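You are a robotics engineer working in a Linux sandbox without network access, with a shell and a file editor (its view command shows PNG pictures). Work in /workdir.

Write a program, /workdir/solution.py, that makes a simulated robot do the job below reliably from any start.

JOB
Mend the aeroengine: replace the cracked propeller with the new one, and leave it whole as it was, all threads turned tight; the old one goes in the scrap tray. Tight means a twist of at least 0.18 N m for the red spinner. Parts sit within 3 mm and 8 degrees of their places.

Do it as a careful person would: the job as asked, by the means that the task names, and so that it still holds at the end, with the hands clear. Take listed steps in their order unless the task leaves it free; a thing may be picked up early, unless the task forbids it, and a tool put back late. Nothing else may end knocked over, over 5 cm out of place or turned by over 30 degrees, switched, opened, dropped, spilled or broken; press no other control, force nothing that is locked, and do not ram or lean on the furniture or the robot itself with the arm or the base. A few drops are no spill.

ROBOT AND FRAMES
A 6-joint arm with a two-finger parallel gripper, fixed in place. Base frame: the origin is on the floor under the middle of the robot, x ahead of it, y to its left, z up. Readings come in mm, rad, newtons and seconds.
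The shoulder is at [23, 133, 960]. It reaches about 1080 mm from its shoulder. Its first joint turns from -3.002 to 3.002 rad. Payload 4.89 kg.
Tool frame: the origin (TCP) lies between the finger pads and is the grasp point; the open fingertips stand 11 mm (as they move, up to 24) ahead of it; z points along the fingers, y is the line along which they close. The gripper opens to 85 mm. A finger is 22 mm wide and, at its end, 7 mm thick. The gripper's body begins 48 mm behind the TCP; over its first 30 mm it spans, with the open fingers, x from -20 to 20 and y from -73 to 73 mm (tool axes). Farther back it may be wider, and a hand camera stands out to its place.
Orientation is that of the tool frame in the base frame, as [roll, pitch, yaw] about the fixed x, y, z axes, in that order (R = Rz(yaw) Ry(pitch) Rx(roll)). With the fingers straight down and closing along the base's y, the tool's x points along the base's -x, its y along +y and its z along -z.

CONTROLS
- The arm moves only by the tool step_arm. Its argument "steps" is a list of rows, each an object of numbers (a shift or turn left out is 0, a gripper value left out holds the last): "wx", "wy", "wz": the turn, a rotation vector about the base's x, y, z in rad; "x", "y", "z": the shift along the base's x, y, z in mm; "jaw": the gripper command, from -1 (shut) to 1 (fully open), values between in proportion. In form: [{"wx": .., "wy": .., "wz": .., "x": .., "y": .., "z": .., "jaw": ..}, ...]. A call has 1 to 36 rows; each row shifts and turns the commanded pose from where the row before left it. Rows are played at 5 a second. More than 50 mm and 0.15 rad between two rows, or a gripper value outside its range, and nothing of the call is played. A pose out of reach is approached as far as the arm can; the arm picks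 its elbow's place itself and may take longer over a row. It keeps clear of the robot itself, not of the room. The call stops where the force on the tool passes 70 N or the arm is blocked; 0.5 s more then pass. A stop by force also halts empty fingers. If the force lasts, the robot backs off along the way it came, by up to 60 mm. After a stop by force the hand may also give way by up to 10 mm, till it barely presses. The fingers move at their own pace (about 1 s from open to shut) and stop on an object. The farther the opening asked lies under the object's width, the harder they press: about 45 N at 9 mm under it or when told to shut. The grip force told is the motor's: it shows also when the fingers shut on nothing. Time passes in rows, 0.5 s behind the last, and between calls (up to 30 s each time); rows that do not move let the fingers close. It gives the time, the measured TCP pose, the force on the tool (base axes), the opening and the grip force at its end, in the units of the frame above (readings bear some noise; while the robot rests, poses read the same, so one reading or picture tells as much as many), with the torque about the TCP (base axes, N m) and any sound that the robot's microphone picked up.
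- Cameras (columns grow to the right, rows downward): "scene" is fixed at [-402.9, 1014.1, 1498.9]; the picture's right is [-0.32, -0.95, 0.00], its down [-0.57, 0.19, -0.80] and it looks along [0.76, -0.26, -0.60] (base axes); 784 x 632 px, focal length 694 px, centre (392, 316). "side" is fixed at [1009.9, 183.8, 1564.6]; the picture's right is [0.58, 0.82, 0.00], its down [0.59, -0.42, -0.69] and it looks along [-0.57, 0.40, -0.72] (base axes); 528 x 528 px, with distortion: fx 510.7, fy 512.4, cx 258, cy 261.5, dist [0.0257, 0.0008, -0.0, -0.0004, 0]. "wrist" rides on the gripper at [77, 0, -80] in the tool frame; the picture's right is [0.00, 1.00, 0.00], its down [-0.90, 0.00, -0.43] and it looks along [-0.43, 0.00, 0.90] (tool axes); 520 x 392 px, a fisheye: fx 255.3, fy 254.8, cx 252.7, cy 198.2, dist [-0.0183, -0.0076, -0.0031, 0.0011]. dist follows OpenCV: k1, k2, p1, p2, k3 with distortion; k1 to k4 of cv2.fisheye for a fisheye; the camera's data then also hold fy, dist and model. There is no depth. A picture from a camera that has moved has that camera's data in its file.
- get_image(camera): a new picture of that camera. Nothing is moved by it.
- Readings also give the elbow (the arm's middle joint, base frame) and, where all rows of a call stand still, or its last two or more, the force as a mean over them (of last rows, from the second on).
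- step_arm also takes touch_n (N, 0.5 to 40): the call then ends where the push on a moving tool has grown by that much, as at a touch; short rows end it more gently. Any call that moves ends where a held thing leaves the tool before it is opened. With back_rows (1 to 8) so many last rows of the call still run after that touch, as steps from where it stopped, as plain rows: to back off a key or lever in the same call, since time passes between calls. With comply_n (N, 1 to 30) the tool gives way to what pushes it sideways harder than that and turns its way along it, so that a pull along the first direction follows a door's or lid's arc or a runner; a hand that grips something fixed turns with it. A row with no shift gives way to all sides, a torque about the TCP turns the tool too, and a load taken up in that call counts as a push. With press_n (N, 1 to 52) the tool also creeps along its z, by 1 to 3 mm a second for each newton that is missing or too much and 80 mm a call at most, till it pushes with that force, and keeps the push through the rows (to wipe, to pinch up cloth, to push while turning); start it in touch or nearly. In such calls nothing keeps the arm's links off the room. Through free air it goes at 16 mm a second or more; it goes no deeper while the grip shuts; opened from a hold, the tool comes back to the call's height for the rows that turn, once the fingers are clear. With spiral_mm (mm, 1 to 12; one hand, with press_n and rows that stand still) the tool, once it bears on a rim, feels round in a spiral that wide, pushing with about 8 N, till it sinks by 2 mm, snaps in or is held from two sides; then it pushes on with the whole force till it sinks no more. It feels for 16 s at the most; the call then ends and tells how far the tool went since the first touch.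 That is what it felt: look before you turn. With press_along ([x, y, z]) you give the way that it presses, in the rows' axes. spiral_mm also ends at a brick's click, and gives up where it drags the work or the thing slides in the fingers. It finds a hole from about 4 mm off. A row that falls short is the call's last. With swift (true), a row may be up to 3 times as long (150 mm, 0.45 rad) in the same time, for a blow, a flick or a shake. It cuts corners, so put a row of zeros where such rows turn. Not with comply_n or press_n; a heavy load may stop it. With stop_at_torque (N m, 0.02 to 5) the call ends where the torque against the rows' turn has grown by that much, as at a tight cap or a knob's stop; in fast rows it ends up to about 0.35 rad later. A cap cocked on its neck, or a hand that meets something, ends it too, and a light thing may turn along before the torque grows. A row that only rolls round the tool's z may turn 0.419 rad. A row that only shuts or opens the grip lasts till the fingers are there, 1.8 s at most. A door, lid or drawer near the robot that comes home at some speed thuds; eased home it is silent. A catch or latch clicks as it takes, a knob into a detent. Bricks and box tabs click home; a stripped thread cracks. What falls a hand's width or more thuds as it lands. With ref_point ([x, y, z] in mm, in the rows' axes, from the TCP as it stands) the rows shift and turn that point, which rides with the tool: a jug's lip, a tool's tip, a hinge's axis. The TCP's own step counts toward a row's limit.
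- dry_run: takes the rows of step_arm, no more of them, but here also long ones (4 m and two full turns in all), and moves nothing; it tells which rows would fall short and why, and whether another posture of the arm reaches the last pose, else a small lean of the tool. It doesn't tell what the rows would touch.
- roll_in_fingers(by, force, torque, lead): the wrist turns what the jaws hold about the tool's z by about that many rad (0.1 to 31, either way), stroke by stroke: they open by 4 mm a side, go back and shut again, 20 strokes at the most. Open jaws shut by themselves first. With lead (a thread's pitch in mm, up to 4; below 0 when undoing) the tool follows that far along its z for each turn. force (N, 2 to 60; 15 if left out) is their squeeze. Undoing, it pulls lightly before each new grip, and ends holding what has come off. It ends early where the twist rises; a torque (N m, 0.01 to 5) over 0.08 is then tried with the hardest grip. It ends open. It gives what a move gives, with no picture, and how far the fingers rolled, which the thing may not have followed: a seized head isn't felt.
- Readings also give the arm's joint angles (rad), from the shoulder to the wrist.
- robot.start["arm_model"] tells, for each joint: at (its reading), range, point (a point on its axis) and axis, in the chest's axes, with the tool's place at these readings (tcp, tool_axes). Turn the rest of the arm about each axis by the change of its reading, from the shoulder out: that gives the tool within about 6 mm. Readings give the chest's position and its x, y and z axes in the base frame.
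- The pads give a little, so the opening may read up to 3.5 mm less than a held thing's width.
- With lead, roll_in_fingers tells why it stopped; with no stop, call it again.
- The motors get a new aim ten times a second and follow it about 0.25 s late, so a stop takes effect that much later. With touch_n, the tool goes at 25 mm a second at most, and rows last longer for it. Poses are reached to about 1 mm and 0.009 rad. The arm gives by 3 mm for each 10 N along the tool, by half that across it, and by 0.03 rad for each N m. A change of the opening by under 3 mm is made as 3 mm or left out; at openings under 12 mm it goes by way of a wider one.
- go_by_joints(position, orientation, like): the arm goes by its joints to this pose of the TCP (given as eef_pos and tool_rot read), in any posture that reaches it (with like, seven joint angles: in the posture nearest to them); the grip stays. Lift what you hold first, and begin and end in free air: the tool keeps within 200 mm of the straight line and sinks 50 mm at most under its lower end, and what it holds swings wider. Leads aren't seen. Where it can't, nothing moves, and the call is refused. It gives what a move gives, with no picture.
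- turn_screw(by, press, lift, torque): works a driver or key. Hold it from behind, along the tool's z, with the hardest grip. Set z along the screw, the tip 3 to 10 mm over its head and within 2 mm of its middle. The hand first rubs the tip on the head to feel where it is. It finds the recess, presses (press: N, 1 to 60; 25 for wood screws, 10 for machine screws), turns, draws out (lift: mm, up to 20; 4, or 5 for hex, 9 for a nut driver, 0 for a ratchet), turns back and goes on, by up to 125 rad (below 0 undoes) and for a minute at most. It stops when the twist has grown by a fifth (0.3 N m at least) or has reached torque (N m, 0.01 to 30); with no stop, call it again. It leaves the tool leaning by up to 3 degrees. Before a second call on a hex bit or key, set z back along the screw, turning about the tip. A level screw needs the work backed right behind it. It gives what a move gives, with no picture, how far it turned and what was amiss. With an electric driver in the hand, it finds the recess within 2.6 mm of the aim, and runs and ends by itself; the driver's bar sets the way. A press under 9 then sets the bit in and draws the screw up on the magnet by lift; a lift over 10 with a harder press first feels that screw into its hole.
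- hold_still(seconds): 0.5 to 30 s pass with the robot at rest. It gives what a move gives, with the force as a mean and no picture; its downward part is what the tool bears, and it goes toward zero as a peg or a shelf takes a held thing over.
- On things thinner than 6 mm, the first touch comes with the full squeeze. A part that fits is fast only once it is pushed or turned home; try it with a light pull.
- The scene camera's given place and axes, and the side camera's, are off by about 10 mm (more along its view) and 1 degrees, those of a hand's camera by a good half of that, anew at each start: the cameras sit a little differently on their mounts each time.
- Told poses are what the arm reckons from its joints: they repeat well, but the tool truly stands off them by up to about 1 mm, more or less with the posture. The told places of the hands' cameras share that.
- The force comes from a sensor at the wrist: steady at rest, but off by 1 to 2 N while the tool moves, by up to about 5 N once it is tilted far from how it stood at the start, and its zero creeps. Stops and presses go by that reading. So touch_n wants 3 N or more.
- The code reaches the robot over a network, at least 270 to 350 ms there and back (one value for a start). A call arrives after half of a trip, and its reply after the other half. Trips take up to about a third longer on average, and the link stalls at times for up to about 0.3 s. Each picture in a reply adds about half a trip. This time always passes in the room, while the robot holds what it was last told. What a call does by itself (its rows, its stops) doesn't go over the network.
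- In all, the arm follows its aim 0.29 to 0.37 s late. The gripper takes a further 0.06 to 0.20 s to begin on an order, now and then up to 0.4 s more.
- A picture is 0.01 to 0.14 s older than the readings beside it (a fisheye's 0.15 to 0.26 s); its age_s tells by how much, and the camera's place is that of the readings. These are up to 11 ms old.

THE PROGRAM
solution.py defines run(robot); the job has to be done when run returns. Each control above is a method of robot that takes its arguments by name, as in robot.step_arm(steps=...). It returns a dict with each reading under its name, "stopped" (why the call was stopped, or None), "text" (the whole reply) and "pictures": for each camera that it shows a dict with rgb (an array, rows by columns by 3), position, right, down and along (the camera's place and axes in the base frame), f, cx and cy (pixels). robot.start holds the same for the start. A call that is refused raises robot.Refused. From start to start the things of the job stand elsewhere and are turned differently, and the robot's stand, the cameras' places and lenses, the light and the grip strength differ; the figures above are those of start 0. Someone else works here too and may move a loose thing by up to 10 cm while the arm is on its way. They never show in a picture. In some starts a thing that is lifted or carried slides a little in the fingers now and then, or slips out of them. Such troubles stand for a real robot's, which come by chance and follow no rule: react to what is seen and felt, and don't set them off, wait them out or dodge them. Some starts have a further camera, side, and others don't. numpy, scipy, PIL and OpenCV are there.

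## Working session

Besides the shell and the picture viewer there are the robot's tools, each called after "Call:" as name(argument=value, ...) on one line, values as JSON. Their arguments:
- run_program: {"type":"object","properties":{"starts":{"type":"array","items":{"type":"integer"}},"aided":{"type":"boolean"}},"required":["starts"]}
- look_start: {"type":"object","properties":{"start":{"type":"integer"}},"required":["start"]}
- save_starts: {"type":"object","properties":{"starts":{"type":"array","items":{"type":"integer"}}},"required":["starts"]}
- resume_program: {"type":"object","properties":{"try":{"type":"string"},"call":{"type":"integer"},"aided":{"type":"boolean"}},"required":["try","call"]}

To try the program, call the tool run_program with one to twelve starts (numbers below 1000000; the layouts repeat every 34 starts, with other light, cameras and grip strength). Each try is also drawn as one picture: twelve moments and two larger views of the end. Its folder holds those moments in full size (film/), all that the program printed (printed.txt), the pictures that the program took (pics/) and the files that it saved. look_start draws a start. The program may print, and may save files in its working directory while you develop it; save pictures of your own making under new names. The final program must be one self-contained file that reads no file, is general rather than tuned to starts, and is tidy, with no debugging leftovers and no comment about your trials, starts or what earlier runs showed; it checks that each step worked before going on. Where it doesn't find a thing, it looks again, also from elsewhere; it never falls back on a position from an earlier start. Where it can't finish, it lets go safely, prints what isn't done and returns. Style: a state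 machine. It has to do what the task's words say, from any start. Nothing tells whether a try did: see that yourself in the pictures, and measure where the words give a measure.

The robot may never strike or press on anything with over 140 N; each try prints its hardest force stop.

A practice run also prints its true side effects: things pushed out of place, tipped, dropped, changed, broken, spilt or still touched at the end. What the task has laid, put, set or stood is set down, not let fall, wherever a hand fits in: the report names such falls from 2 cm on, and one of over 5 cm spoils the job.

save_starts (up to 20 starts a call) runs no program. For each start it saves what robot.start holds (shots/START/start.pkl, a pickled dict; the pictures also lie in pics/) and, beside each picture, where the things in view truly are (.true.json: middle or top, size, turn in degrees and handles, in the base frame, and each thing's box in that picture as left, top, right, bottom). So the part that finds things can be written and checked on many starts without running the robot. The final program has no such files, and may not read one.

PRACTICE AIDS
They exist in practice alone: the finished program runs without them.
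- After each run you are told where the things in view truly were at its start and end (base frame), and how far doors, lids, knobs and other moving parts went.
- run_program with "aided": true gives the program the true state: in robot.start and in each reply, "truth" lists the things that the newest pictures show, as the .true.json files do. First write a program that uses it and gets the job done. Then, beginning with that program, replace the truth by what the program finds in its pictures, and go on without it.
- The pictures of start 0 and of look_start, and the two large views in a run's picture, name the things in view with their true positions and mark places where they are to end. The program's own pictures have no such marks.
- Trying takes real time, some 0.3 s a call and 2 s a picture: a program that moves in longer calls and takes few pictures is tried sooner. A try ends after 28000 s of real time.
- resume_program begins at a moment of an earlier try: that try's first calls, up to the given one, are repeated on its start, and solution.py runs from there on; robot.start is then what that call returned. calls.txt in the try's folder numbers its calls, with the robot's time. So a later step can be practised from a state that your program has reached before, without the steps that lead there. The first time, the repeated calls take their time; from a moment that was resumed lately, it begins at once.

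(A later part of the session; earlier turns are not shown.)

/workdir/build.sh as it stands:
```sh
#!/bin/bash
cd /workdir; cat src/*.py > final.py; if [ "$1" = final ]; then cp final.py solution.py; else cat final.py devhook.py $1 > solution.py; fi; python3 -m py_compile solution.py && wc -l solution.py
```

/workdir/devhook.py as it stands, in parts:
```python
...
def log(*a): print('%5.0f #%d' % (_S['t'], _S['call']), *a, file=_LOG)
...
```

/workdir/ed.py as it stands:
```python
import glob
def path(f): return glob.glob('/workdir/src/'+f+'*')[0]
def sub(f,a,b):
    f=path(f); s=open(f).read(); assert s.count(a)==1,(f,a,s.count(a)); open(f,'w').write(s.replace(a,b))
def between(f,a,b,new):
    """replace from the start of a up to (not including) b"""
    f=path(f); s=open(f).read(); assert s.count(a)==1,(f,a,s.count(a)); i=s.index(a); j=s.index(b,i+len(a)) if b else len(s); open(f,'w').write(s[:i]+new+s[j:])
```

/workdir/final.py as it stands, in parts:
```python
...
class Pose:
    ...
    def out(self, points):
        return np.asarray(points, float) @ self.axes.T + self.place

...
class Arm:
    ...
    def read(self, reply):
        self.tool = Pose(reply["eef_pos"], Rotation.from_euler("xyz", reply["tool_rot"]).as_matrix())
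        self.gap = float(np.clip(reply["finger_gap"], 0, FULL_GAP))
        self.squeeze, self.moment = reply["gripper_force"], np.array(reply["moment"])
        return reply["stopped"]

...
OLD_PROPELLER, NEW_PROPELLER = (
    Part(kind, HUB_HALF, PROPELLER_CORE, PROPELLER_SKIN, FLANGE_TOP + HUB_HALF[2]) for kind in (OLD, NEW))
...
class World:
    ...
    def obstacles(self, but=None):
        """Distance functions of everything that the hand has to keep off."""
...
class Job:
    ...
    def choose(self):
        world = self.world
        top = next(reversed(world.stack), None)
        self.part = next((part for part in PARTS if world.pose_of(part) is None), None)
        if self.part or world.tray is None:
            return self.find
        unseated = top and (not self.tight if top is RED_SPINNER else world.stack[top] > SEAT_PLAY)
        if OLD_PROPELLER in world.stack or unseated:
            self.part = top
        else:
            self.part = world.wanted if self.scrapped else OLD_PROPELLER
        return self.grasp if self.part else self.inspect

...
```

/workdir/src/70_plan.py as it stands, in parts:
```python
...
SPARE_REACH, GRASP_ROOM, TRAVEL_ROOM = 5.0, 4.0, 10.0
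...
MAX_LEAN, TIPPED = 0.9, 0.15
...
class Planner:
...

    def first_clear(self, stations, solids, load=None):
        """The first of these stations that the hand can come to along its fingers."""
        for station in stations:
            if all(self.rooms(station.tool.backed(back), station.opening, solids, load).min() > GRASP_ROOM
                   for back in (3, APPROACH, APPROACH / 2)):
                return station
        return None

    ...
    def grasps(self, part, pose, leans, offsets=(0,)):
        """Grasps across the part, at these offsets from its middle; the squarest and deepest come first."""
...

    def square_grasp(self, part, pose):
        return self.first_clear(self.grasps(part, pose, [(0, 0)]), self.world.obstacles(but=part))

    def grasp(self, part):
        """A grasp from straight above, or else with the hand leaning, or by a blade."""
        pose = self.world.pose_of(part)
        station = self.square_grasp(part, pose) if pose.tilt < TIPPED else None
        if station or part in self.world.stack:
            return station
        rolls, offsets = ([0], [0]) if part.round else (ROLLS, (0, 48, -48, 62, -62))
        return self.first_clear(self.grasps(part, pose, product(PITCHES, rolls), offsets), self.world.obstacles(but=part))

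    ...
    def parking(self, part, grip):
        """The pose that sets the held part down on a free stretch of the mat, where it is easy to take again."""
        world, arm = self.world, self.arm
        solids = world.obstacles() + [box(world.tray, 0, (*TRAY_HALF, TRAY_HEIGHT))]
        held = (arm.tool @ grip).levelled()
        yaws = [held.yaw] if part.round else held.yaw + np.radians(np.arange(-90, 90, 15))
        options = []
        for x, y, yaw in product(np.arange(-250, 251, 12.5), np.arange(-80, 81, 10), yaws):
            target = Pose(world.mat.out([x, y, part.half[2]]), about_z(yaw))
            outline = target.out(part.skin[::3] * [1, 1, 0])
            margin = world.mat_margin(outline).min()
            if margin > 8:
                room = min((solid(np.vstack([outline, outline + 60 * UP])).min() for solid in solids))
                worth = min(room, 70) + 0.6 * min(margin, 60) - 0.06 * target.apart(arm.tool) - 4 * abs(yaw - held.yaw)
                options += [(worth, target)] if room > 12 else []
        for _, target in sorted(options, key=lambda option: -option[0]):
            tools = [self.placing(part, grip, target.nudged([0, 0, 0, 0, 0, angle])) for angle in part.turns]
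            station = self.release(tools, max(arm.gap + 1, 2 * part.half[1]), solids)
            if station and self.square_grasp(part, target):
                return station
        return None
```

```bash
cd /workdir && python3 - <<'E'
from ed import *
sub('70_plan','def first_clear(self, stations, solids, load=None):','def first_clear(self, stations, solids, load=None, room=GRASP_ROOM):')
sub('70_plan','solids, load).min() > GRASP_ROOM','solids, load).min() > room')
between('70_plan','    def square_grasp','    def grasp(self','''    def square_grasp(self, part, pose, room=GRASP_ROOM):
        """A grasp from straight above, for a part that lies level and no lower than the mat."""
        if pose.tilt > TIPPED or pose.place[2] < self.world.level + part.half[2] - 2:
            return None
        return self.first_clear(self.grasps(part, pose, [(0, 0)]), self.world.obstacles(but=part), room=room)

''')
sub('70_plan','station = self.square_grasp(part, pose) if pose.tilt < TIPPED else None','station = self.square_grasp(part, pose)')
sub('70_plan','if station and self.square_grasp(part, target):','if station and self.square_grasp(part, target, TRAVEL_ROOM if least else GRASP_ROOM):')
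sub('70_plan','        for _, target in sorted(options, key=lambda option: -option[0]):','        options.sort(key=lambda option: -option[0])\n        for least, (_, target) in product((TRAVEL_ROOM, GRASP_ROOM), options):')
sub('70_plan','self.square_grasp(part, target, TRAVEL_ROOM if least else GRASP_ROOM)','self.square_grasp(part, target, least)')
sub('80_job','''        if OLD_PROPELLER in world.stack or unseated:
''','''        if NEW_PROPELLER in world.loose and not self.plan.square_grasp(NEW_PROPELLER, world.loose[NEW_PROPELLER]):
            self.part = NEW_PROPELLER
        elif OLD_PROPELLER in world.stack or unseated:
''')
E
./build.sh
cat > chk.py <<'E'
"""summary of runs from their logs: python3 chk.py 017"""
import sys,glob,re
for pre in sys.argv[1:]:
  for d in sorted(glob.glob(f'/workdir/runs/{pre}_*'),key=lambda d:int(d.split('start')[1])):
    L=open(d+'/log.txt').read().splitlines(); out=[]
    for i,l in enumerate(L):
        m=re.search(r'== (\w+)',l)
        if m and m[1] not in('choose','survey','measure'): out.append({'grasp':'g','set_down':'s','mount':'M','tighten':'T','inspect':'I','find':'f','recover':'R','give_up':'X'}[m[1]])
        if 'spiral_mm' in l: out.append('~')
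        if '!!' in l: out.append('!')
    print(d.split('/')[-1],''.join(out))
E
```

```text
1534 solution.py
```

Call:
run_program(starts=[31,26,22,2,8,11,15,30,23,3], aided=true)

```text
start 31: the program ran to its end; ended at 719 s after 244 calls; force stops 0; side effects: none; picture: runs/017_start31/film.png
truly, at the start (base frame, mm): model aeroengine middle [575.0, 702.0, 850.0], turned -41.0 degrees; new propeller middle [493.0, 886.0, 796.0], turned 40.0 degrees; hub plate middle [574.0, 701.0, 895.0], turned -41.0 degrees; red spinner middle [574.0, 701.0, 918.0], turned -41.0 degrees; cracked propeller middle [574.0, 701.0, 884.0], turned -41.0 degrees; scrap tray top [743.0, 574.0, 793.0], turned -44.0 degrees
truly, at the end (base frame, mm): model aeroengine middle [575.0, 702.0, 850.0], turned -42.0 degrees; new propeller middle [574.0, 701.0, 884.0], turned -42.0 degrees; hub plate middle [573.0, 700.0, 895.0], turned -42.0 degrees; red spinner middle [574.0, 701.0, 918.0], turned 15.0 degrees; cracked propeller middle [745.0, 571.0, 800.0], turned 46.0 degrees; scrap tray top [743.0, 574.0, 793.0], turned -44.0 degrees; scrap tray middle [743.0, 574.0, 801.0], turned -44.0 degrees; teal project board middle [586.0, 728.0, 784.0], turned -44.0 degrees; pencil middle [795.0, 831.0, 784.0], turned 43.0 degrees; magnifying glass middle [919.0, 778.0, 789.0], turned 25.0 degrees; steel parts dish middle [707.0, 912.0, 801.0], turned -45.0 degrees
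truly, parts that move: timer dial turns from 0 (shut) to 355 (open) degrees: 0 at the start, 0 to 0 on the way, 0 at the end; right mouse button turns from 0 (shut) to 2 (open) degrees: -0 at the start, -0 to -0 on the way, -0 at the end; left mouse button turns from 0 (shut) to 2 (open) degrees: -0 at the start, -0 to -0 on the way, -0 at the end; tweezer leg turns from 0 (shut) to 6 (open) degrees: -0 at the start, -0 to -0 on the way, -0 at the end; nipper handle turns from 0 (shut) to 18 (open) degrees: -0 at the start, -0 to -0 on the way, -0 at the end; scroll wheel turns from 0 (shut) to 360 (open) degrees: 0 at the start, 0 to 0 on the way, 0 at the end
The new propeller is on, the spinner is tight and the cracked propeller lies in the tray.

start 26: the program ran to its end; ended at 704 s after 243 calls; force stops 0; side effects: none; picture: runs/017_start26/film.png
truly, at the start (base frame, mm): model aeroengine middle [580.0, 688.0, 850.0], turned -58.0 degrees; new propeller middle [468.0, 873.0, 796.0], turned 1.0 degrees; hub plate middle [579.0, 687.0, 895.0], turned -58.0 degrees; red spinner middle [579.0, 687.0, 918.0], turned -58.0 degrees; cracked propeller middle [579.0, 687.0, 884.0], turned -58.0 degrees; scrap tray top [776.0, 534.0, 793.0], turned -44.0 degrees
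truly, at the end (base frame, mm): model aeroengine middle [579.0, 688.0, 850.0], turned -60.0 degrees; new propeller middle [577.0, 687.0, 884.0], turned 120.0 degrees; hub plate middle [577.0, 687.0, 895.0], turned -60.0 degrees; red spinner middle [578.0, 688.0, 918.0], turned 60.0 degrees; cracked propeller middle [775.0, 535.0, 800.0], turned -133.0 degrees; scrap tray top [776.0, 534.0, 793.0], turned -44.0 degrees; scrap tray middle [776.0, 534.0, 801.0], turned -44.0 degrees; teal project board middle [618.0, 686.0, 784.0], turned -44.0 degrees; pencil middle [831.0, 795.0, 784.0], turned 43.0 degrees; magnifying glass middle [955.0, 742.0, 789.0], turned 25.0 degrees; steel parts dish middle [742.0, 877.0, 801.0], turned -45.0 degrees
truly, parts that move: timer dial turns from 0 (shut) to 355 (open) degrees: 0 at the start, 0 to 0 on the way, 0 at the end; right mouse button turns from 0 (shut) to 2 (open) degrees: -0 at the start, -0 to -0 on the way, -0 at the end; scroll wheel turns from 0 (shut) to 360 (open) degrees: 0 at the start, 0 to 0 on the way, 0 at the end; left mouse button turns from 0 (shut) to 2 (open) degrees: -0 at the start, -0 to -0 on the way, -0 at the end; nipper handle turns from 0 (shut) to 18 (open) degrees: -0 at the start, -0 to -0 on the way, -0 at the end
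The new propeller is on, the spinner is tight and the cracked propeller lies in the tray.

start 22: the program ran to its end; ended at 924 s after 364 calls; force stops 0; side effects: none; picture: runs/017_start22/film.png
truly, at the start (base frame, mm): model aeroengine middle [666.0, 631.0, 850.0], turned -57.0 degrees; new propeller middle [594.0, 750.0, 796.0], turned 48.0 degrees; hub plate middle [665.0, 631.0, 895.0], turned -57.0 degrees; red spinner middle [665.0, 631.0, 918.0], turned -57.0 degrees; cracked propeller middle [665.0, 631.0, 884.0], turned -57.0 degrees; scrap tray top [821.0, 459.0, 793.0], turned -45.0 degrees
truly, at the end (base frame, mm): model aeroengine middle [666.0, 632.0, 850.0], turned -58.0 degrees; new propeller middle [664.0, 631.0, 884.0], turned 122.0 degrees; hub plate middle [664.0, 631.0, 895.0], turned -58.0 degrees; red spinner middle [664.0, 631.0, 918.0], turned -97.0 degrees; cracked propeller middle [823.0, 460.0, 800.0], turned -135.0 degrees; scrap tray top [821.0, 459.0, 793.0], turned -45.0 degrees; teal project board middle [666.0, 615.0, 784.0], turned -45.0 degrees; scrap tray middle [821.0, 459.0, 801.0], turned -45.0 degrees; timer dial middle [714.0, 877.0, 828.0], turned to 0.0 degrees (shut 0.0, open 355.0); steel parts dish middle [813.0, 806.0, 801.0], turned -45.0 degrees; kitchen timer middle [714.0, 877.0, 797.0], turned -45.0 degrees; pencil middle [902.0, 725.0, 784.0], turned 43.0 degrees; black computer mouse middle [671.0, 998.0, 801.0], turned -42.0 degrees; right mouse button middle [701.0, 1005.0, 810.0], turned to -0.0 degrees (shut 0.0, open 2.0)
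truly, parts that move: timer dial turns from 0 (shut) to 355 (open) degrees: 0 at the start, 0 to 0 on the way, 0 at the end; right mouse button turns from 0 (shut) to 2 (open) degrees: -0 at the start, -0 to -0 on the way, -0 at the end; scroll wheel turns from 0 (shut) to 360 (open) degrees: 0 at the start, 0 to 0 on the way, 0 at the end; left mouse button turns from 0 (shut) to 2 (open) degrees: -0 at the start, -0 to -0 on the way, -0 at the end
Trouble in measure: there is no clear way.
Trouble in measure: there is no clear way.
Trouble in measure: there is no clear way.
Trouble in measure: there is no clear way.
Trouble in measure: there is no clear way.
Trouble in inspect: there is no clear way.
Trouble in inspect: there is no clear way.
Trouble in inspect: there is no clear way.
Trouble in inspect: there is no clear way.
Trouble in inspect: there is no clear way.
Trouble in inspect: there is no clear way.
Trouble in inspect: there is no clear way.
Trouble in inspect: there is no clear way.
Trouble in inspect: there is no clear way.
Not done: the last check

start 2: the program ran to its end; ended at 700 s after 239 calls; force stops 0; side effects: none; picture: runs/017_start2/film.png
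truly, at the start (base frame, mm): model aeroengine middle [630.0, 605.0, 850.0], turned 2.0 degrees; new propeller middle [377.0, 778.0, 796.0], turned 30.0 degrees; hub plate middle [630.0, 604.0, 895.0], turned 2.0 degrees; red spinner middle [630.0, 604.0, 918.0], turned 2.0 degrees; cracked propeller middle [630.0, 604.0, 884.0], turned 2.0 degrees; scrap tray top [760.0, 492.0, 793.0], turned -42.0 degrees
truly, at the end (base frame, mm): model aeroengine middle [630.0, 605.0, 850.0], turned 2.0 degrees; new propeller middle [630.0, 604.0, 884.0], turned 2.0 degrees; hub plate middle [629.0, 604.0, 895.0], turned 2.0 degrees; red spinner middle [630.0, 604.0, 918.0], turned 125.0 degrees; cracked propeller middle [761.0, 490.0, 800.0], turned 48.0 degrees; scrap tray top [760.0, 492.0, 793.0], turned -42.0 degrees; scrap tray middle [760.0, 492.0, 801.0], turned -42.0 degrees; teal project board middle [597.0, 640.0, 784.0], turned -42.0 degrees; pencil middle [795.0, 760.0, 784.0], turned 43.0 degrees; magnifying glass middle [919.0, 707.0, 789.0], turned 25.0 degrees; steel parts dish middle [707.0, 842.0, 801.0], turned -45.0 degrees
truly, parts that move: timer dial turns from 0 (shut) to 355 (open) degrees: 0 at the start, 0 to 0 on the way, 0 at the end; right mouse button turns from 0 (shut) to 2 (open) degrees: -0 at the start, -0 to -0 on the way, -0 at the end; scroll wheel turns from 0 (shut) to 360 (open) degrees: 0 at the start, 0 to 0 on the way, 0 at the end; left mouse button turns from 0 (shut) to 2 (open) degrees: -0 at the start, -0 to -0 on the way, -0 at the end; parts case lid turns from 0 (shut) to 115 (open) degrees: -0 at the start, -0 to -0 on the way, -0 at the end
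Trouble in grasp: the hub plate left the fingers.
The new propeller is on, the spinner is tight and the cracked propeller lies in the tray.

start 8: the program ran to its end; ended at 629 s after 212 calls; force stops 0; side effects: none; picture: runs/017_start8/film.png
truly, at the start (base frame, mm): model aeroengine middle [510.0, 694.0, 850.0], turned -29.0 degrees; new propeller middle [314.0, 807.0, 796.0], turned -136.0 degrees; hub plate middle [509.0, 692.0, 895.0], turned -29.0 degrees; red spinner middle [509.0, 692.0, 918.0], turned -29.0 degrees; cracked propeller middle [509.0, 692.0, 884.0], turned -29.0 degrees; scrap tray top [670.0, 505.0, 793.0], turned -45.0 degrees; scrap tray middle [670.0, 505.0, 801.0], turned -45.0 degrees; teal project board middle [514.0, 660.0, 784.0], turned -45.0 degrees
truly, at the end (base frame, mm): model aeroengine middle [510.0, 694.0, 850.0], turned -29.0 degrees; new propeller middle [509.0, 692.0, 884.0], turned 151.0 degrees; hub plate middle [510.0, 693.0, 895.0], turned -29.0 degrees; red spinner middle [510.0, 692.0, 918.0], turned 110.0 degrees; cracked propeller middle [671.0, 504.0, 800.0], turned 45.0 degrees; scrap tray top [670.0, 505.0, 793.0], turned -45.0 degrees; scrap tray middle [670.0, 505.0, 801.0], turned -45.0 degrees; teal project board middle [514.0, 660.0, 784.0], turned -45.0 degrees; pencil middle [725.0, 760.0, 784.0], turned 43.0 degrees; magnifying glass middle [849.0, 707.0, 789.0], turned 25.0 degrees; steel parts dish middle [636.0, 841.0, 801.0], turned -45.0 degrees
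truly, parts that move: timer dial turns from 0 (shut) to 355 (open) degrees: 0 at the start, 0 to 0 on the way, 0 at the end; right mouse button turns from 0 (shut) to 2 (open) degrees: -0 at the start, -0 to -0 on the way, -0 at the end; scroll wheel turns from 0 (shut) to 360 (open) degrees: 0 at the start, 0 to 0 on the way, 0 at the end; left mouse button turns from 0 (shut) to 2 (open) degrees: -0 at the start, -0 to -0 on the way, -0 at the end; turntable switch turns from 0 (shut) to 24 (open) degrees: -0 at the start, -0 to -0 on the way, -0 at the end; parts case lid turns from 0 (shut) to 115 (open) degrees: -0 at the start, -0 to -0 on the way, -0 at the end
The new propeller is on, the spinner is tight and the cracked propeller lies in the tray.

start 11: the program ran to its end; ended at 1376 s after 551 calls; force stops 0; side effects: none; picture: runs/017_start11/film.png
truly, at the start (base frame, mm): model aeroengine middle [590.0, 530.0, 850.0], turned -63.0 degrees; new propeller middle [345.0, 744.0, 796.0], turned -129.0 degrees; hub plate middle [589.0, 529.0, 895.0], turned -63.0 degrees; red spinner middle [589.0, 529.0, 918.0], turned -63.0 degrees; cracked propeller middle [589.0, 529.0, 884.0], turned -63.0 degrees; scrap tray top [687.0, 407.0, 793.0], turned -45.0 degrees
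truly, at the end (base frame, mm): model aeroengine middle [590.0, 530.0, 850.0], turned -63.0 degrees; new propeller middle [345.0, 744.0, 796.0], turned -129.0 degrees; hub plate middle [394.0, 674.0, 793.0], turned -62.0 degrees; red spinner middle [469.0, 643.0, 807.0], turned 97.0 degrees; cracked propeller middle [687.0, 407.0, 800.0], turned -135.0 degrees; scrap tray top [687.0, 407.0, 793.0], turned -45.0 degrees; timer dial middle [573.0, 806.0, 828.0], turned to 0.0 degrees (shut 0.0, open 355.0); kitchen timer middle [573.0, 806.0, 797.0], turned -45.0 degrees; teal project board middle [532.0, 564.0, 784.0], turned -45.0 degrees; black computer mouse middle [530.0, 927.0, 801.0], turned -42.0 degrees; right mouse button middle [559.0, 934.0, 810.0], turned to -0.0 degrees (shut 0.0, open 2.0); left mouse button middle [533.0, 956.0, 810.0], turned to -0.0 degrees (shut 0.0, open 2.0); steel parts dish middle [672.0, 735.0, 801.0], turned -45.0 degrees; aeroengine leaflet middle [142.0, 960.0, 913.0], turned -43.0 degrees; steel tweezers middle [418.0, 1072.0, 788.0], turned 88.0 degrees; tweezer leg middle [424.0, 1064.0, 788.0], turned to -0.0 degrees (shut 0.0, open 6.0)
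truly, parts that move: timer dial turns from 0 (shut) to 355 (open) degrees: 0 at the start, 0 to 0 on the way, 0 at the end; right mouse button turns from 0 (shut) to 2 (open) degrees: -0 at the start, -0 to -0 on the way, -0 at the end; scroll wheel turns from 0 (shut) to 360 (open) degrees: 0 at the start, 0 to 0 on the way, 0 at the end; left mouse button turns from 0 (shut) to 2 (open) degrees: -0 at the start, -0 to -0 on the way, -0 at the end; nipper handle turns from 0 (shut) to 18 (open) degrees: -0 at the start, -0 to -0 on the way, -0 at the end; tweezer leg turns from 0 (shut) to 6 (open) degrees: -0 at the start, -0 to -0 on the way, -0 at the end
Trouble in find: the cracked propeller is not to be seen.
Trouble in find: the cracked propeller is not to be seen.
Trouble in find: the cracked propeller is not to be seen.
Trouble in find: the cracked propeller is not to be seen.
Trouble in find: the cracked propeller is not to be seen.
Trouble in find: the cracked propeller is not to be seen.
Trouble in find: the cracked propeller is not to be seen.
Trouble in find: the cracked propeller is not to be seen.
Trouble in find: the cracked propeller is not to be seen.
Trouble in find: the cracked propeller is not to be seen.
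Trouble in find: the cracked propeller is not to be seen.
Trouble in find: the cracked propeller is not to be seen.
Trouble in find: the cracked propeller is not to be seen.
Trouble in find: the cracked propeller is not to be seen.
Not done: mounting the new propeller, mounting the hub plate, mounting the spinner, tightening the spinner, scrapping the cracked propeller

start 15: the program ran to its end; ended at 397 s after 182 calls; force stops 0; side effects: none; picture: runs/017_start15/film.png
truly, at the start (base frame, mm): model aeroengine middle [724.0, 587.0, 850.0], turned -54.0 degrees; new propeller middle [469.0, 747.0, 796.0], turned -132.0 degrees; hub plate middle [723.0, 586.0, 895.0], turned -54.0 degrees; red spinner middle [723.0, 586.0, 918.0], turned -54.0 degrees; cracked propeller middle [723.0, 586.0, 884.0], turned -54.0 degrees; scrap tray top [830.0, 467.0, 793.0], turned -45.0 degrees
truly, at the end (base frame, mm): model aeroengine middle [724.0, 587.0, 850.0], turned -54.0 degrees; new propeller middle [469.0, 747.0, 796.0], turned -132.0 degrees; hub plate middle [723.0, 586.0, 895.0], turned -54.0 degrees; red spinner middle [723.0, 586.0, 918.0], turned -54.0 degrees; cracked propeller middle [723.0, 586.0, 884.0], turned -54.0 degrees; scrap tray top [830.0, 467.0, 793.0], turned -45.0 degrees; teal project board middle [674.0, 622.0, 784.0], turned -45.0 degrees; scrap tray middle [830.0, 467.0, 801.0], turned -45.0 degrees; pencil middle [902.0, 725.0, 784.0], turned 43.0 degrees; steel parts dish middle [813.0, 806.0, 801.0], turned -45.0 degrees; timer dial middle [714.0, 877.0, 828.0], turned to 0.0 degrees (shut 0.0, open 355.0); kitchen timer middle [714.0, 877.0, 797.0], turned -45.0 degrees; magnifying glass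 middle [1025.0, 672.0, 789.0], turned 25.0 degrees
truly, parts that move: timer dial turns from 0 (shut) to 355 (open) degrees: 0 at the start, 0 to 0 on the way, 0 at the end; right mouse button turns from 0 (shut) to 2 (open) degrees: -0 at the start, -0 to -0 on the way, -0 at the end
Trouble in measure: there is no clear way.
Trouble in measure: there is no clear way.
Trouble in measure: there is no clear way.
Trouble in measure: there is no clear way.
Trouble in measure: there is no clear way.
Trouble in measure: there is no clear way.
Trouble in measure: there is no clear way.
Trouble in measure: there is no clear way.
Trouble in measure: there is no clear way.
Trouble in measure: there is no clear way.
Trouble in measure: there is no clear way.
Trouble in measure: there is no clear way.
Trouble in measure: there is no clear way.
Trouble in measure: there is no clear way.
Not done: mounting the new propeller, mounting the hub plate, mounting the spinner, tightening the spinner, scrapping the cracked propeller

start 30: the program ran to its end; ended at 649 s after 204 calls; force stops 0; side effects: none; picture: runs/017_start30/film.png
truly, at the start (base frame, mm): model aeroengine middle [481.0, 576.0, 850.0], turned -82.0 degrees; new propeller middle [320.0, 692.0, 796.0], turned 27.0 degrees; hub plate middle [480.0, 576.0, 895.0], turned -82.0 degrees; red spinner middle [480.0, 576.0, 918.0], turned -82.0 degrees; cracked propeller middle [480.0, 576.0, 884.0], turned -82.0 degrees; scrap tray top [704.0, 392.0, 793.0], turned -45.0 degrees
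truly, at the end (base frame, mm): model aeroengine middle [481.0, 576.0, 850.0], turned -83.0 degrees; new propeller middle [479.0, 576.0, 884.0], turned 97.0 degrees; hub plate middle [479.0, 577.0, 895.0], turned -83.0 degrees; red spinner middle [479.0, 576.0, 918.0], turned 65.0 degrees; cracked propeller middle [705.0, 392.0, 800.0], turned -135.0 degrees; scrap tray top [704.0, 392.0, 793.0], turned -45.0 degrees; scrap tray middle [704.0, 392.0, 801.0], turned -45.0 degrees; teal project board middle [548.0, 548.0, 784.0], turned -45.0 degrees; pencil middle [760.0, 654.0, 784.0], turned 43.0 degrees; magnifying glass middle [884.0, 601.0, 789.0], turned 25.0 degrees; steel parts dish middle [672.0, 735.0, 801.0], turned -45.0 degrees
truly, parts that move: timer dial turns from 0 (shut) to 355 (open) degrees: 0 at the start, 0 to 0 on the way, 0 at the end; right mouse button turns from 0 (shut) to 2 (open) degrees: -0 at the start, -0 to -0 on the way, -0 at the end; left mouse button turns from 0 (shut) to 2 (open) degrees: -0 at the start, -0 to -0 on the way, -0 at the end; scroll wheel turns from 0 (shut) to 360 (open) degrees: 0 at the start, 0 to 0 on the way, 0 at the end; nipper handle turns from 0 (shut) to 18 (open) degrees: -0 at the start, -0 to -0 on the way, -0 at the end
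The new propeller is on, the spinner is tight and the cracked propeller lies in the tray.

start 23: the program ran to its end; ended at 733 s after 237 calls; force stops 0; side effects: none; picture: runs/017_start23/film.png
truly, at the start (base frame, mm): model aeroengine middle [615.0, 579.0, 850.0], turned -53.0 degrees; new propeller middle [531.0, 676.0, 796.0], turned 40.0 degrees; hub plate middle [613.0, 578.0, 895.0], turned -53.0 degrees; red spinner middle [613.0, 578.0, 918.0], turned -53.0 degrees; cracked propeller middle [613.0, 578.0, 884.0], turned -53.0 degrees; scrap tray top [813.0, 417.0, 793.0], turned -44.0 degrees
truly, at the end (base frame, mm): model aeroengine middle [614.0, 579.0, 850.0], turned -53.0 degrees; new propeller middle [613.0, 578.0, 884.0], turned -54.0 degrees; hub plate middle [613.0, 578.0, 895.0], turned -53.0 degrees; red spinner middle [613.0, 579.0, 918.0], turned 70.0 degrees; cracked propeller middle [817.0, 418.0, 800.0], turned 46.0 degrees; scrap tray top [813.0, 418.0, 793.0], turned -44.0 degrees; scrap tray middle [813.0, 418.0, 801.0], turned -44.0 degrees; teal project board middle [654.0, 570.0, 784.0], turned -44.0 degrees; pencil middle [866.0, 689.0, 784.0], turned 43.0 degrees; magnifying glass middle [990.0, 636.0, 789.0], turned 25.0 degrees; steel parts dish middle [778.0, 771.0, 801.0], turned -45.0 degrees
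truly, parts that move: timer dial turns from 0 (shut) to 355 (open) degrees: 0 at the start, 0 to 0 on the way, 0 at the end; right mouse button turns from 0 (shut) to 2 (open) degrees: -0 at the start, -0 to -0 on the way, -0 at the end; left mouse button turns from 0 (shut) to 2 (open) degrees: -0 at the start, -0 to -0 on the way, -0 at the end; tweezer leg turns from 0 (shut) to 6 (open) degrees: -0 at the start, -0 to -0 on the way, -0 at the end; nipper handle turns from 0 (shut) to 18 (open) degrees: -0 at the start, -0 to -0 on the way, -0 at the end; scroll wheel turns from 0 (shut) to 360 (open) degrees: 0 at the start, 0 to 0 on the way, 0 at the end
The new propeller is on, the spinner is tight and the cracked propeller lies in the tray.

start 3: the program ran to its end; ended at 1222 s after 536 calls; force stops 0; side effects: none; picture: runs/017_start3/film.png
truly, at the start (base frame, mm): model aeroengine middle [672.0, 455.0, 850.0], turned -46.0 degrees; new propeller middle [584.0, 591.0, 796.0], turned -106.0 degrees; hub plate middle [671.0, 454.0, 895.0], turned -46.0 degrees; red spinner middle [671.0, 454.0, 918.0], turned -46.0 degrees; cracked propeller middle [671.0, 454.0, 884.0], turned -46.0 degrees; scrap tray top [761.0, 338.0, 793.0], turned -45.0 degrees
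truly, at the end (base frame, mm): model aeroengine middle [672.0, 455.0, 850.0], turned -46.0 degrees; new propeller middle [584.0, 591.0, 796.0], turned -106.0 degrees; hub plate middle [495.0, 686.0, 793.0], turned -46.0 degrees; red spinner middle [482.0, 586.0, 807.0], turned 105.0 degrees; cracked propeller middle [764.0, 336.0, 800.0], turned 45.0 degrees; scrap tray top [761.0, 338.0, 793.0], turned -45.0 degrees; timer dial middle [643.0, 735.0, 828.0], turned to 0.0 degrees (shut 0.0, open 355.0); kitchen timer middle [643.0, 735.0, 797.0], turned -45.0 degrees; teal project board middle [605.0, 493.0, 784.0], turned -45.0 degrees; black computer mouse middle [600.0, 856.0, 801.0], turned -42.0 degrees; right mouse button middle [630.0, 863.0, 810.0], turned to -0.0 degrees (shut 0.0, open 2.0); left mouse button middle [603.0, 886.0, 810.0], turned to -0.0 degrees (shut 0.0, open 2.0); aeroengine leaflet middle [254.0, 876.0, 913.0], turned -44.0 degrees; steel parts dish middle [742.0, 665.0, 801.0], turned -45.0 degrees; scroll wheel middle [622.0, 880.0, 802.0], turned to 0.0 degrees (shut 0.0, open 360.0); steel tweezers middle [489.0, 1001.0, 788.0], turned 88.0 degrees
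truly, parts that move: timer dial turns from 0 (shut) to 355 (open) degrees: 0 at the start, 0 to 0 on the way, 0 at the end; right mouse button turns from 0 (shut) to 2 (open) degrees: -0 at the start, -0 to -0 on the way, -0 at the end; scroll wheel turns from 0 (shut) to 360 (open) degrees: 0 at the start, 0 to 0 on the way, 0 at the end; left mouse button turns from 0 (shut) to 2 (open) degrees: -0 at the start, -0 to -0 on the way, -0 at the end; tweezer leg turns from 0 (shut) to 6 (open) degrees: -0 at the start, -0 to -0 on the way, -0 at the end
Trouble in find: the cracked propeller is not to be seen.
Trouble in find: the cracked propeller is not to be seen.
Trouble in find: the cracked propeller is not to be seen.
Trouble in find: the cracked propeller is not to be seen.
Trouble in find: the cracked propeller is not to be seen.
Trouble in find: the cracked propeller is not to be seen.
Trouble in find: the cracked propeller is not to be seen.
Trouble in find: the cracked propeller is not to be seen.
Trouble in find: the cracked propeller is not to be seen.
Trouble in find: the cracked propeller is not to be seen.
Trouble in find: the cracked propeller is not to be seen.
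Trouble in find: the cracked propeller is not to be seen.
Trouble in find: the cracked propeller is not to be seen.
Trouble in find: the cracked propeller is not to be seen.
Not done: mounting the new propeller, mounting the hub plate, mounting the spinner, tightening the spinner, scrapping the cracked propeller
```

```bash
cd /workdir && wc -l src/*.py && cat src/00_head.py src/05_hand.py src/10_view.py src/20_fit.py
```

```text
  118 src/00_head.py
   40 src/05_hand.py
   68 src/10_view.py
   95 src/20_fit.py
  112 src/30_models.py
   98 src/40_find.py
  136 src/50_arm.py
  127 src/60_world.py
  151 src/65_sight.py
  179 src/70_plan.py
  345 src/80_job.py
 1469 total
"""Replaces the cracked propeller of a model aeroengine.

The hand camera finds the things by colour and fits their outlines; it is calibrated on the spot against the mat
and the engine. A state machine takes spinner, hub plate and cracked propeller off, lays the propeller in the scrap
tray, and mounts the new propeller, the plate and the spinner. Lengths are in mm, angles in rad.
"""
from dataclasses import dataclass
from functools import lru_cache
from itertools import product

import cv2
import numpy as np
from scipy.spatial.transform import Rotation


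class Trouble(Exception):
    """A step did not work; the job looks again and goes on from what it finds."""


# ---------------------------------------------------------------- geometry

UP = np.array([0.0, 0.0, 1.0])


def unit(v):
    v = np.asarray(v, float)
    return v / np.linalg.norm(v, axis=-1, keepdims=True)


def turn(rotvec):
    return Rotation.from_rotvec(rotvec).as_matrix()


def about_z(angle):
    return turn([0.0, 0.0, angle])


def angle_of(axes):
    return Rotation.from_matrix(axes).as_rotvec()


def tipping(start, end):
    """The shortest turn that takes one direction into another."""
    axis = np.cross(start, end)
    size = np.linalg.norm(axis)
    return axis / max(size, 1e-9) * np.arctan2(size, start @ end)


def wrap(angle, period=2 * np.pi):
    return (angle + period / 2) % period - period / 2


class Pose:
    def __init__(self, place, axes=None):
        self.place = np.array(place, float)
        self.axes = np.eye(3) if axes is None else np.array(axes, float)

    def __matmul__(self, other):
        return Pose(self.out(other.place), self.axes @ other.axes)

    def inverse(self):
        return Pose(-self.place @ self.axes, self.axes.T)

    def out(self, points):
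        return np.asarray(points, float) @ self.axes.T + self.place

    def into(self, points):
        return (np.asarray(points, float) - self.place) @ self.axes

    def nudged(self, change, axes=None):
        """Shifted and turned about its origin, along `axes` (its own if left out)."""
        axes = self.axes if axes is None else axes
        change = np.asarray(change, float)
        return Pose(self.place + axes @ change[:3], turn(axes @ change[3:]) @ self.axes)

    def shifted(self, shift):
        return Pose(self.place + shift, self.axes)

    def at_height(self, z):
        return Pose([*self.place[:2], z], self.axes)

    def backed(self, distance):
        return self.shifted(-distance * self.axes[:, 2])

    def levelled(self, share=1.0):
        return Pose(self.place, turn(share * tipping(self.axes[:, 2], UP)) @ self.axes)

    def apart(self, other):
        """The level distance to another pose."""
        return np.linalg.norm((self.place - other.place)[:2])

    @property
    def yaw(self):
        return np.arctan2(self.axes[1, 0], self.axes[0, 0])

    @property
    def tilt(self):
        return np.arccos(min(1.0, abs(self.axes[2, 2])))


def ring(radius, z, count, x=0.0):
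    angle = np.arange(count) * 2 * np.pi / count
    return np.stack([x + radius * np.cos(angle), radius * np.sin(angle), np.full(count, float(z))], -1)


def sides(corners):
    return list(zip(corners, np.roll(corners, -1, 0)))


def rectangle(half):
    return sides(np.array([(-1, -1), (1, -1), (1, 1), (-1, 1)]) * half)


def dotted(lines, spacing):
    return np.vstack([np.linspace(start, end, int(np.linalg.norm(end - start) / spacing) + 1, endpoint=False)
                      for start, end in lines])


# ---------------------------------------------------------------- shape of the hand

DOWN = np.diag([1.0, -1.0, -1.0])
FULL_GAP = 85.0
# Balls (x, y, z, radius) round the gripper's body and the camera.
HAND_BALLS = np.array([(0, 0, -105, 45), (0, 0, -135, 45), (0, 0, -170, 46), (0, 0, -205, 48), (0, 0, -242, 52),
                       (78, 0, -92, 27), (52, 0, -104, 26)], float)


def fingertip(gap):
    """How far the fingertips stand ahead of the TCP at this opening."""
    return 24.0 - 57.2 * (1 - np.sqrt(1 - ((gap / 2 - 6.2) / 57.2) ** 2))


def finger_pieces(gap):
    """Points on the convex pieces of the fingers and the palm, in the tool frame; the two fingertips come first."""
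    pad, tip, knuckle = gap / 2, fingertip(gap), 61 + 0.14 * gap
    outlines = [
        (11, [(pad, tip), (pad + 7.5, tip), (pad + 7.5, tip - 38), (pad, tip - 38)]),
        (14, [(pad + 1, tip - 38), (pad + 14, tip - 36), (pad + 31, tip - 50), (pad + 1, tip - 52)]),
        (14, [(pad + 31, tip - 50), (knuckle, -70), (knuckle, -82), (30, -85), (pad + 10, tip - 52)]),
        (20, [(pad, tip - 42), (pad + 12, tip - 42), (20, -80), (6, -80)]),
        (20, [(0, -63), (42, -63), (42, -85), (0, -85)])]
    return [np.array([(x, side * y, z) for x in np.linspace(-half, half, 4)
                      for y, z in dotted(sides(np.array(outline, float)), 8)])
            for half, outline in outlines for side in (-1, 1)]


@lru_cache(maxsize=None)
def hand_balls(gap):
    points = np.vstack(finger_pieces(gap))
    return np.vstack([np.column_stack([points, np.zeros(len(points))]), HAND_BALLS])


def fingertip_corners(gap):
    """The corners of both fingertips, finger by finger."""
    return np.array([[(x, side * (gap / 2 + y), fingertip(gap)) for x in (-11, 11) for y in (0, 7.5)]
                     for side in (-1, 1)])


# ---------------------------------------------------------------- cameras

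class View:
    """A picture with its camera; `mount` corrects the told place (shift and turn, camera axes)."""

    def __init__(self, picture, mount=np.zeros(6)):
        self.smooth = cv2.GaussianBlur(np.asarray(picture["rgb"], np.float32), (0, 0), 0.8)
        self.focal = np.array([picture["f"], picture.get("fy", picture["f"])], float)
        self.middle = np.array([picture["cx"], picture["cy"]], float) - 0.5
        self.fisheye = picture.get("model") == "fisheye"
        self.dist = np.zeros(5)
        if picture.get("dist") is not None:
            self.dist[:len(picture["dist"])] = picture["dist"]
        axes = np.array([picture["right"], picture["down"], picture["along"]], float).T
        self.told = Pose(picture["position"], Rotation.from_matrix(axes).as_matrix())
        self.camera = self.told.nudged(mount)
        self.valid = np.ones(self.smooth.shape[:2], np.uint8)
        if self.fisheye:
            rows, cols = np.indices(self.valid.shape)
            self.valid[np.hypot(cols - self.middle[0], rows - self.middle[1]) > 1.02 * self.focal[0]] = 0

    def hide(self, points):
        """Marks what a convex body covers as not valid."""
        outline = cv2.convexHull(self.project(points).astype(np.float32))
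        cv2.fillConvexPoly(self.valid, np.round(outline).astype(np.int32), 0)

    def _stretch(self, angle):
        k, a2 = self.dist, angle * angle
        return 1 + a2 * (k[0] + a2 * (k[1] + a2 * (k[2] + a2 * k[3])))

    def project(self, points):
        c = self.camera.into(points)
        if self.fisheye:
            radius = np.maximum(np.hypot(c[..., 0], c[..., 1]), 1e-9)
            angle = np.arctan2(radius, c[..., 2])
            flat = c[..., :2] * (angle * self._stretch(np.minimum(angle, 1.4)) / radius)[..., None]
        else:
            flat = c[..., :2] / np.maximum(c[..., 2:], 1e-3)
            r2 = np.minimum((flat ** 2).sum(-1, keepdims=True), 1.0)
            flat = flat * (1 + r2 * (self.dist[0] + r2 * self.dist[1]))
        return flat * self.focal + self.middle

    @staticmethod
    def sample(image, pixels):
        pixels = np.clip(np.asarray(pixels), -1e4, 1e4).astype(np.float32)
        lead = pixels.shape[:-1]
        flat = pixels.reshape(-1, 2)
        padded = np.pad(flat, ((0, 512 - len(flat) % 512), (0, 0))).reshape(-1, 512, 2)
        values = cv2.remap(image, padded, None, cv2.INTER_LINEAR)
        return values.reshape((-1,) + image.shape[2:])[:len(flat)].reshape(lead + image.shape[2:])

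    def sees(self, points):
        return self.sample(self.valid, self.project(points)) > 0

    def shows(self, pose):
        """Whether a thing there would be near enough, and well within the picture."""
        offset = self.camera.into(pose.place)
        return np.linalg.norm(offset) < 400 and unit(offset)[2] > 0.7

    def along_ray(self, pose, z):
        """The pose at another height that shows at the same place in the picture."""
        ray = pose.place - self.camera.place
        return pose.shifted(ray * (z - pose.place[2]) / ray[2])

    def colours(self, points):
        return self.sample(self.smooth, self.project(points))


# ---------------------------------------------------------------- fitting outlines to pictures

ANY, DARKER = np.zeros(3), -np.ones(3) / 2
REDDER, TEALER = np.array([0.7, -1.4, 0.0]), np.array([-1.5, 1.5, 0.0])
OPPONENT = np.array([[0.4, 0.4, 0.4], [1.0, -1.0, 0.0], [0.4, 0.4, -0.8]]).T


def edge(points, along, tint=ANY):
    """Rows of edge points, their direction (inside on the left) and the colour step expected inward."""
    return np.hstack(np.broadcast_arrays(points, along, tint))


def line_edge(start, end, count, tint=ANY):
    start, end = np.array(start, float), np.array(end, float)
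    return edge(start + np.outer((np.arange(count) + 0.5) / count, end - start), unit(end - start), tint)


def ring_edge(radius, z, count, x=0.0, tint=ANY):
    return edge(ring(radius, z, count, x), np.cross(UP, ring(1, 0, count)), tint)


def convex_edge(cloud, eye, count, tint):
    """The silhouette of a convex body about the origin."""
    look = unit(-eye)
    first = unit(np.cross(look, [0.3, 0.9, 0.1]))
    side = ring(1, 0, count)[:, :2] @ np.array([first, np.cross(first, look)])
    offset = cloud - eye
    points = cloud[np.argmax((offset @ side.T) / (offset @ look)[:, None], 0)]
    return edge(points, np.cross(side, look), tint)


class Sighting:
    """A model's edges as one picture shows them, and the colour edges that lie near them."""

    def __init__(self, view, model, pose, reach):
        edges = model(pose.into(view.camera.place))
        self.count = len(edges)
        edges = edges[view.sees(pose.out(edges[:, :3]))]
        self.view, self.points = view, edges[:, :3]
        pixels = view.project(pose.out(self.points))
        along = view.project(pose.out(self.points + 0.1 * edges[:, 3:6])) - pixels
        self.normals = unit(along[:, ::-1] * [-1, 1] + 1e-12)
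        steps = np.arange(-np.ceil(2 * reach) - 3, np.ceil(2 * reach) + 4) / 2
        colours = view.sample(view.smooth, pixels[:, None] + steps[:, None] * self.normals[:, None])
        step = colours[:, :-4] - colours[:, 4:]
        tinted = np.einsum("ndc,nc->nd", step, edges[:, 6:])
        strength = np.where(edges[:, 6:].any(1, keepdims=True), tinted, np.linalg.norm(step @ OPPONENT, axis=-1))
        strength = strength / (colours.mean((1, 2))[:, None] + 25)
        left, here, right = strength[:, :-2], strength[:, 1:-1], strength[:, 2:]
        offsets = steps[3:-3] + 0.25 * (right - left) / np.maximum(2 * here - left - right, 1e-9)
        worth = np.where((here > left) & (here >= right), np.clip(here, 0, None), 0)
        worth = worth / (worth + 0.12)
        best = np.argmax(worth * np.exp(-0.5 * (steps[3:-3] / (0.7 * reach)) ** 2), 1)[:, None]
        self.weights = np.take_along_axis(worth, best, 1)[:, 0]
        self.offsets = np.where(self.weights > 0, np.take_along_axis(offsets, best, 1)[:, 0], 0)
        self.targets = (pixels * self.normals).sum(1) + self.offsets

    def misses(self, pose):
        return (self.view.project(pose.out(self.points)) * self.normals).sum(1) - self.targets


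def fit_edges(layout, spread, reaches):
    """Finds the numbers x, each about 0 by `spread`, for which layout(x) = [(view, model, pose)] fits best.

    Returns x and the share of the edges that the pictures confirm.
    """
    spread = np.array(spread, float)
    free = np.flatnonzero(spread)
    x = np.zeros(len(spread))

    def misses(at):
        return np.concatenate([seen.misses(pose) for seen, (_, _, pose) in zip(sightings, layout(at))])

    for reach in reaches:
        sightings = [Sighting(view, model, pose, reach) for view, model, pose in layout(x)]
        trust = np.concatenate([seen.weights for seen in sightings])
        if len(trust) < 8:
            return x, 0.0
        miss = misses(x)
        slopes = np.stack([(misses(x + 1e-3 * spread * np.eye(len(x))[k]) - miss) / 1e-3 for k in free], 1)
        change = np.zeros(len(free))
        for scale in np.geomspace(reach, max(0.5, reach / 5), 6):
            weighted = slopes.T * trust ** 2 / (1 + ((miss + slopes @ change) / scale) ** 2) ** 2
            change = -np.linalg.solve(weighted @ slopes + np.eye(len(free)), weighted @ miss + x[free] / spread[free])
        x[free] += change * spread[free]
    sightings = [Sighting(view, model, pose, 1.5) for view, model, pose in layout(x)]
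    confirmed = np.concatenate([np.minimum(seen.weights / 0.55, 1) * (np.abs(seen.offsets) < 1) for seen in sightings])
    return x, confirmed.sum() / max(len(confirmed), 0.6 * sightings[0].count)


def fit_pose(views, model, guess, spread, axes=None, reaches=(6, 4, 3, 2, 1.5)):
    x, quality = fit_edges(lambda x: [(view, model, guess.nudged(x, axes)) for view in views], spread, reaches)
    return guess.nudged(x, axes), quality
```

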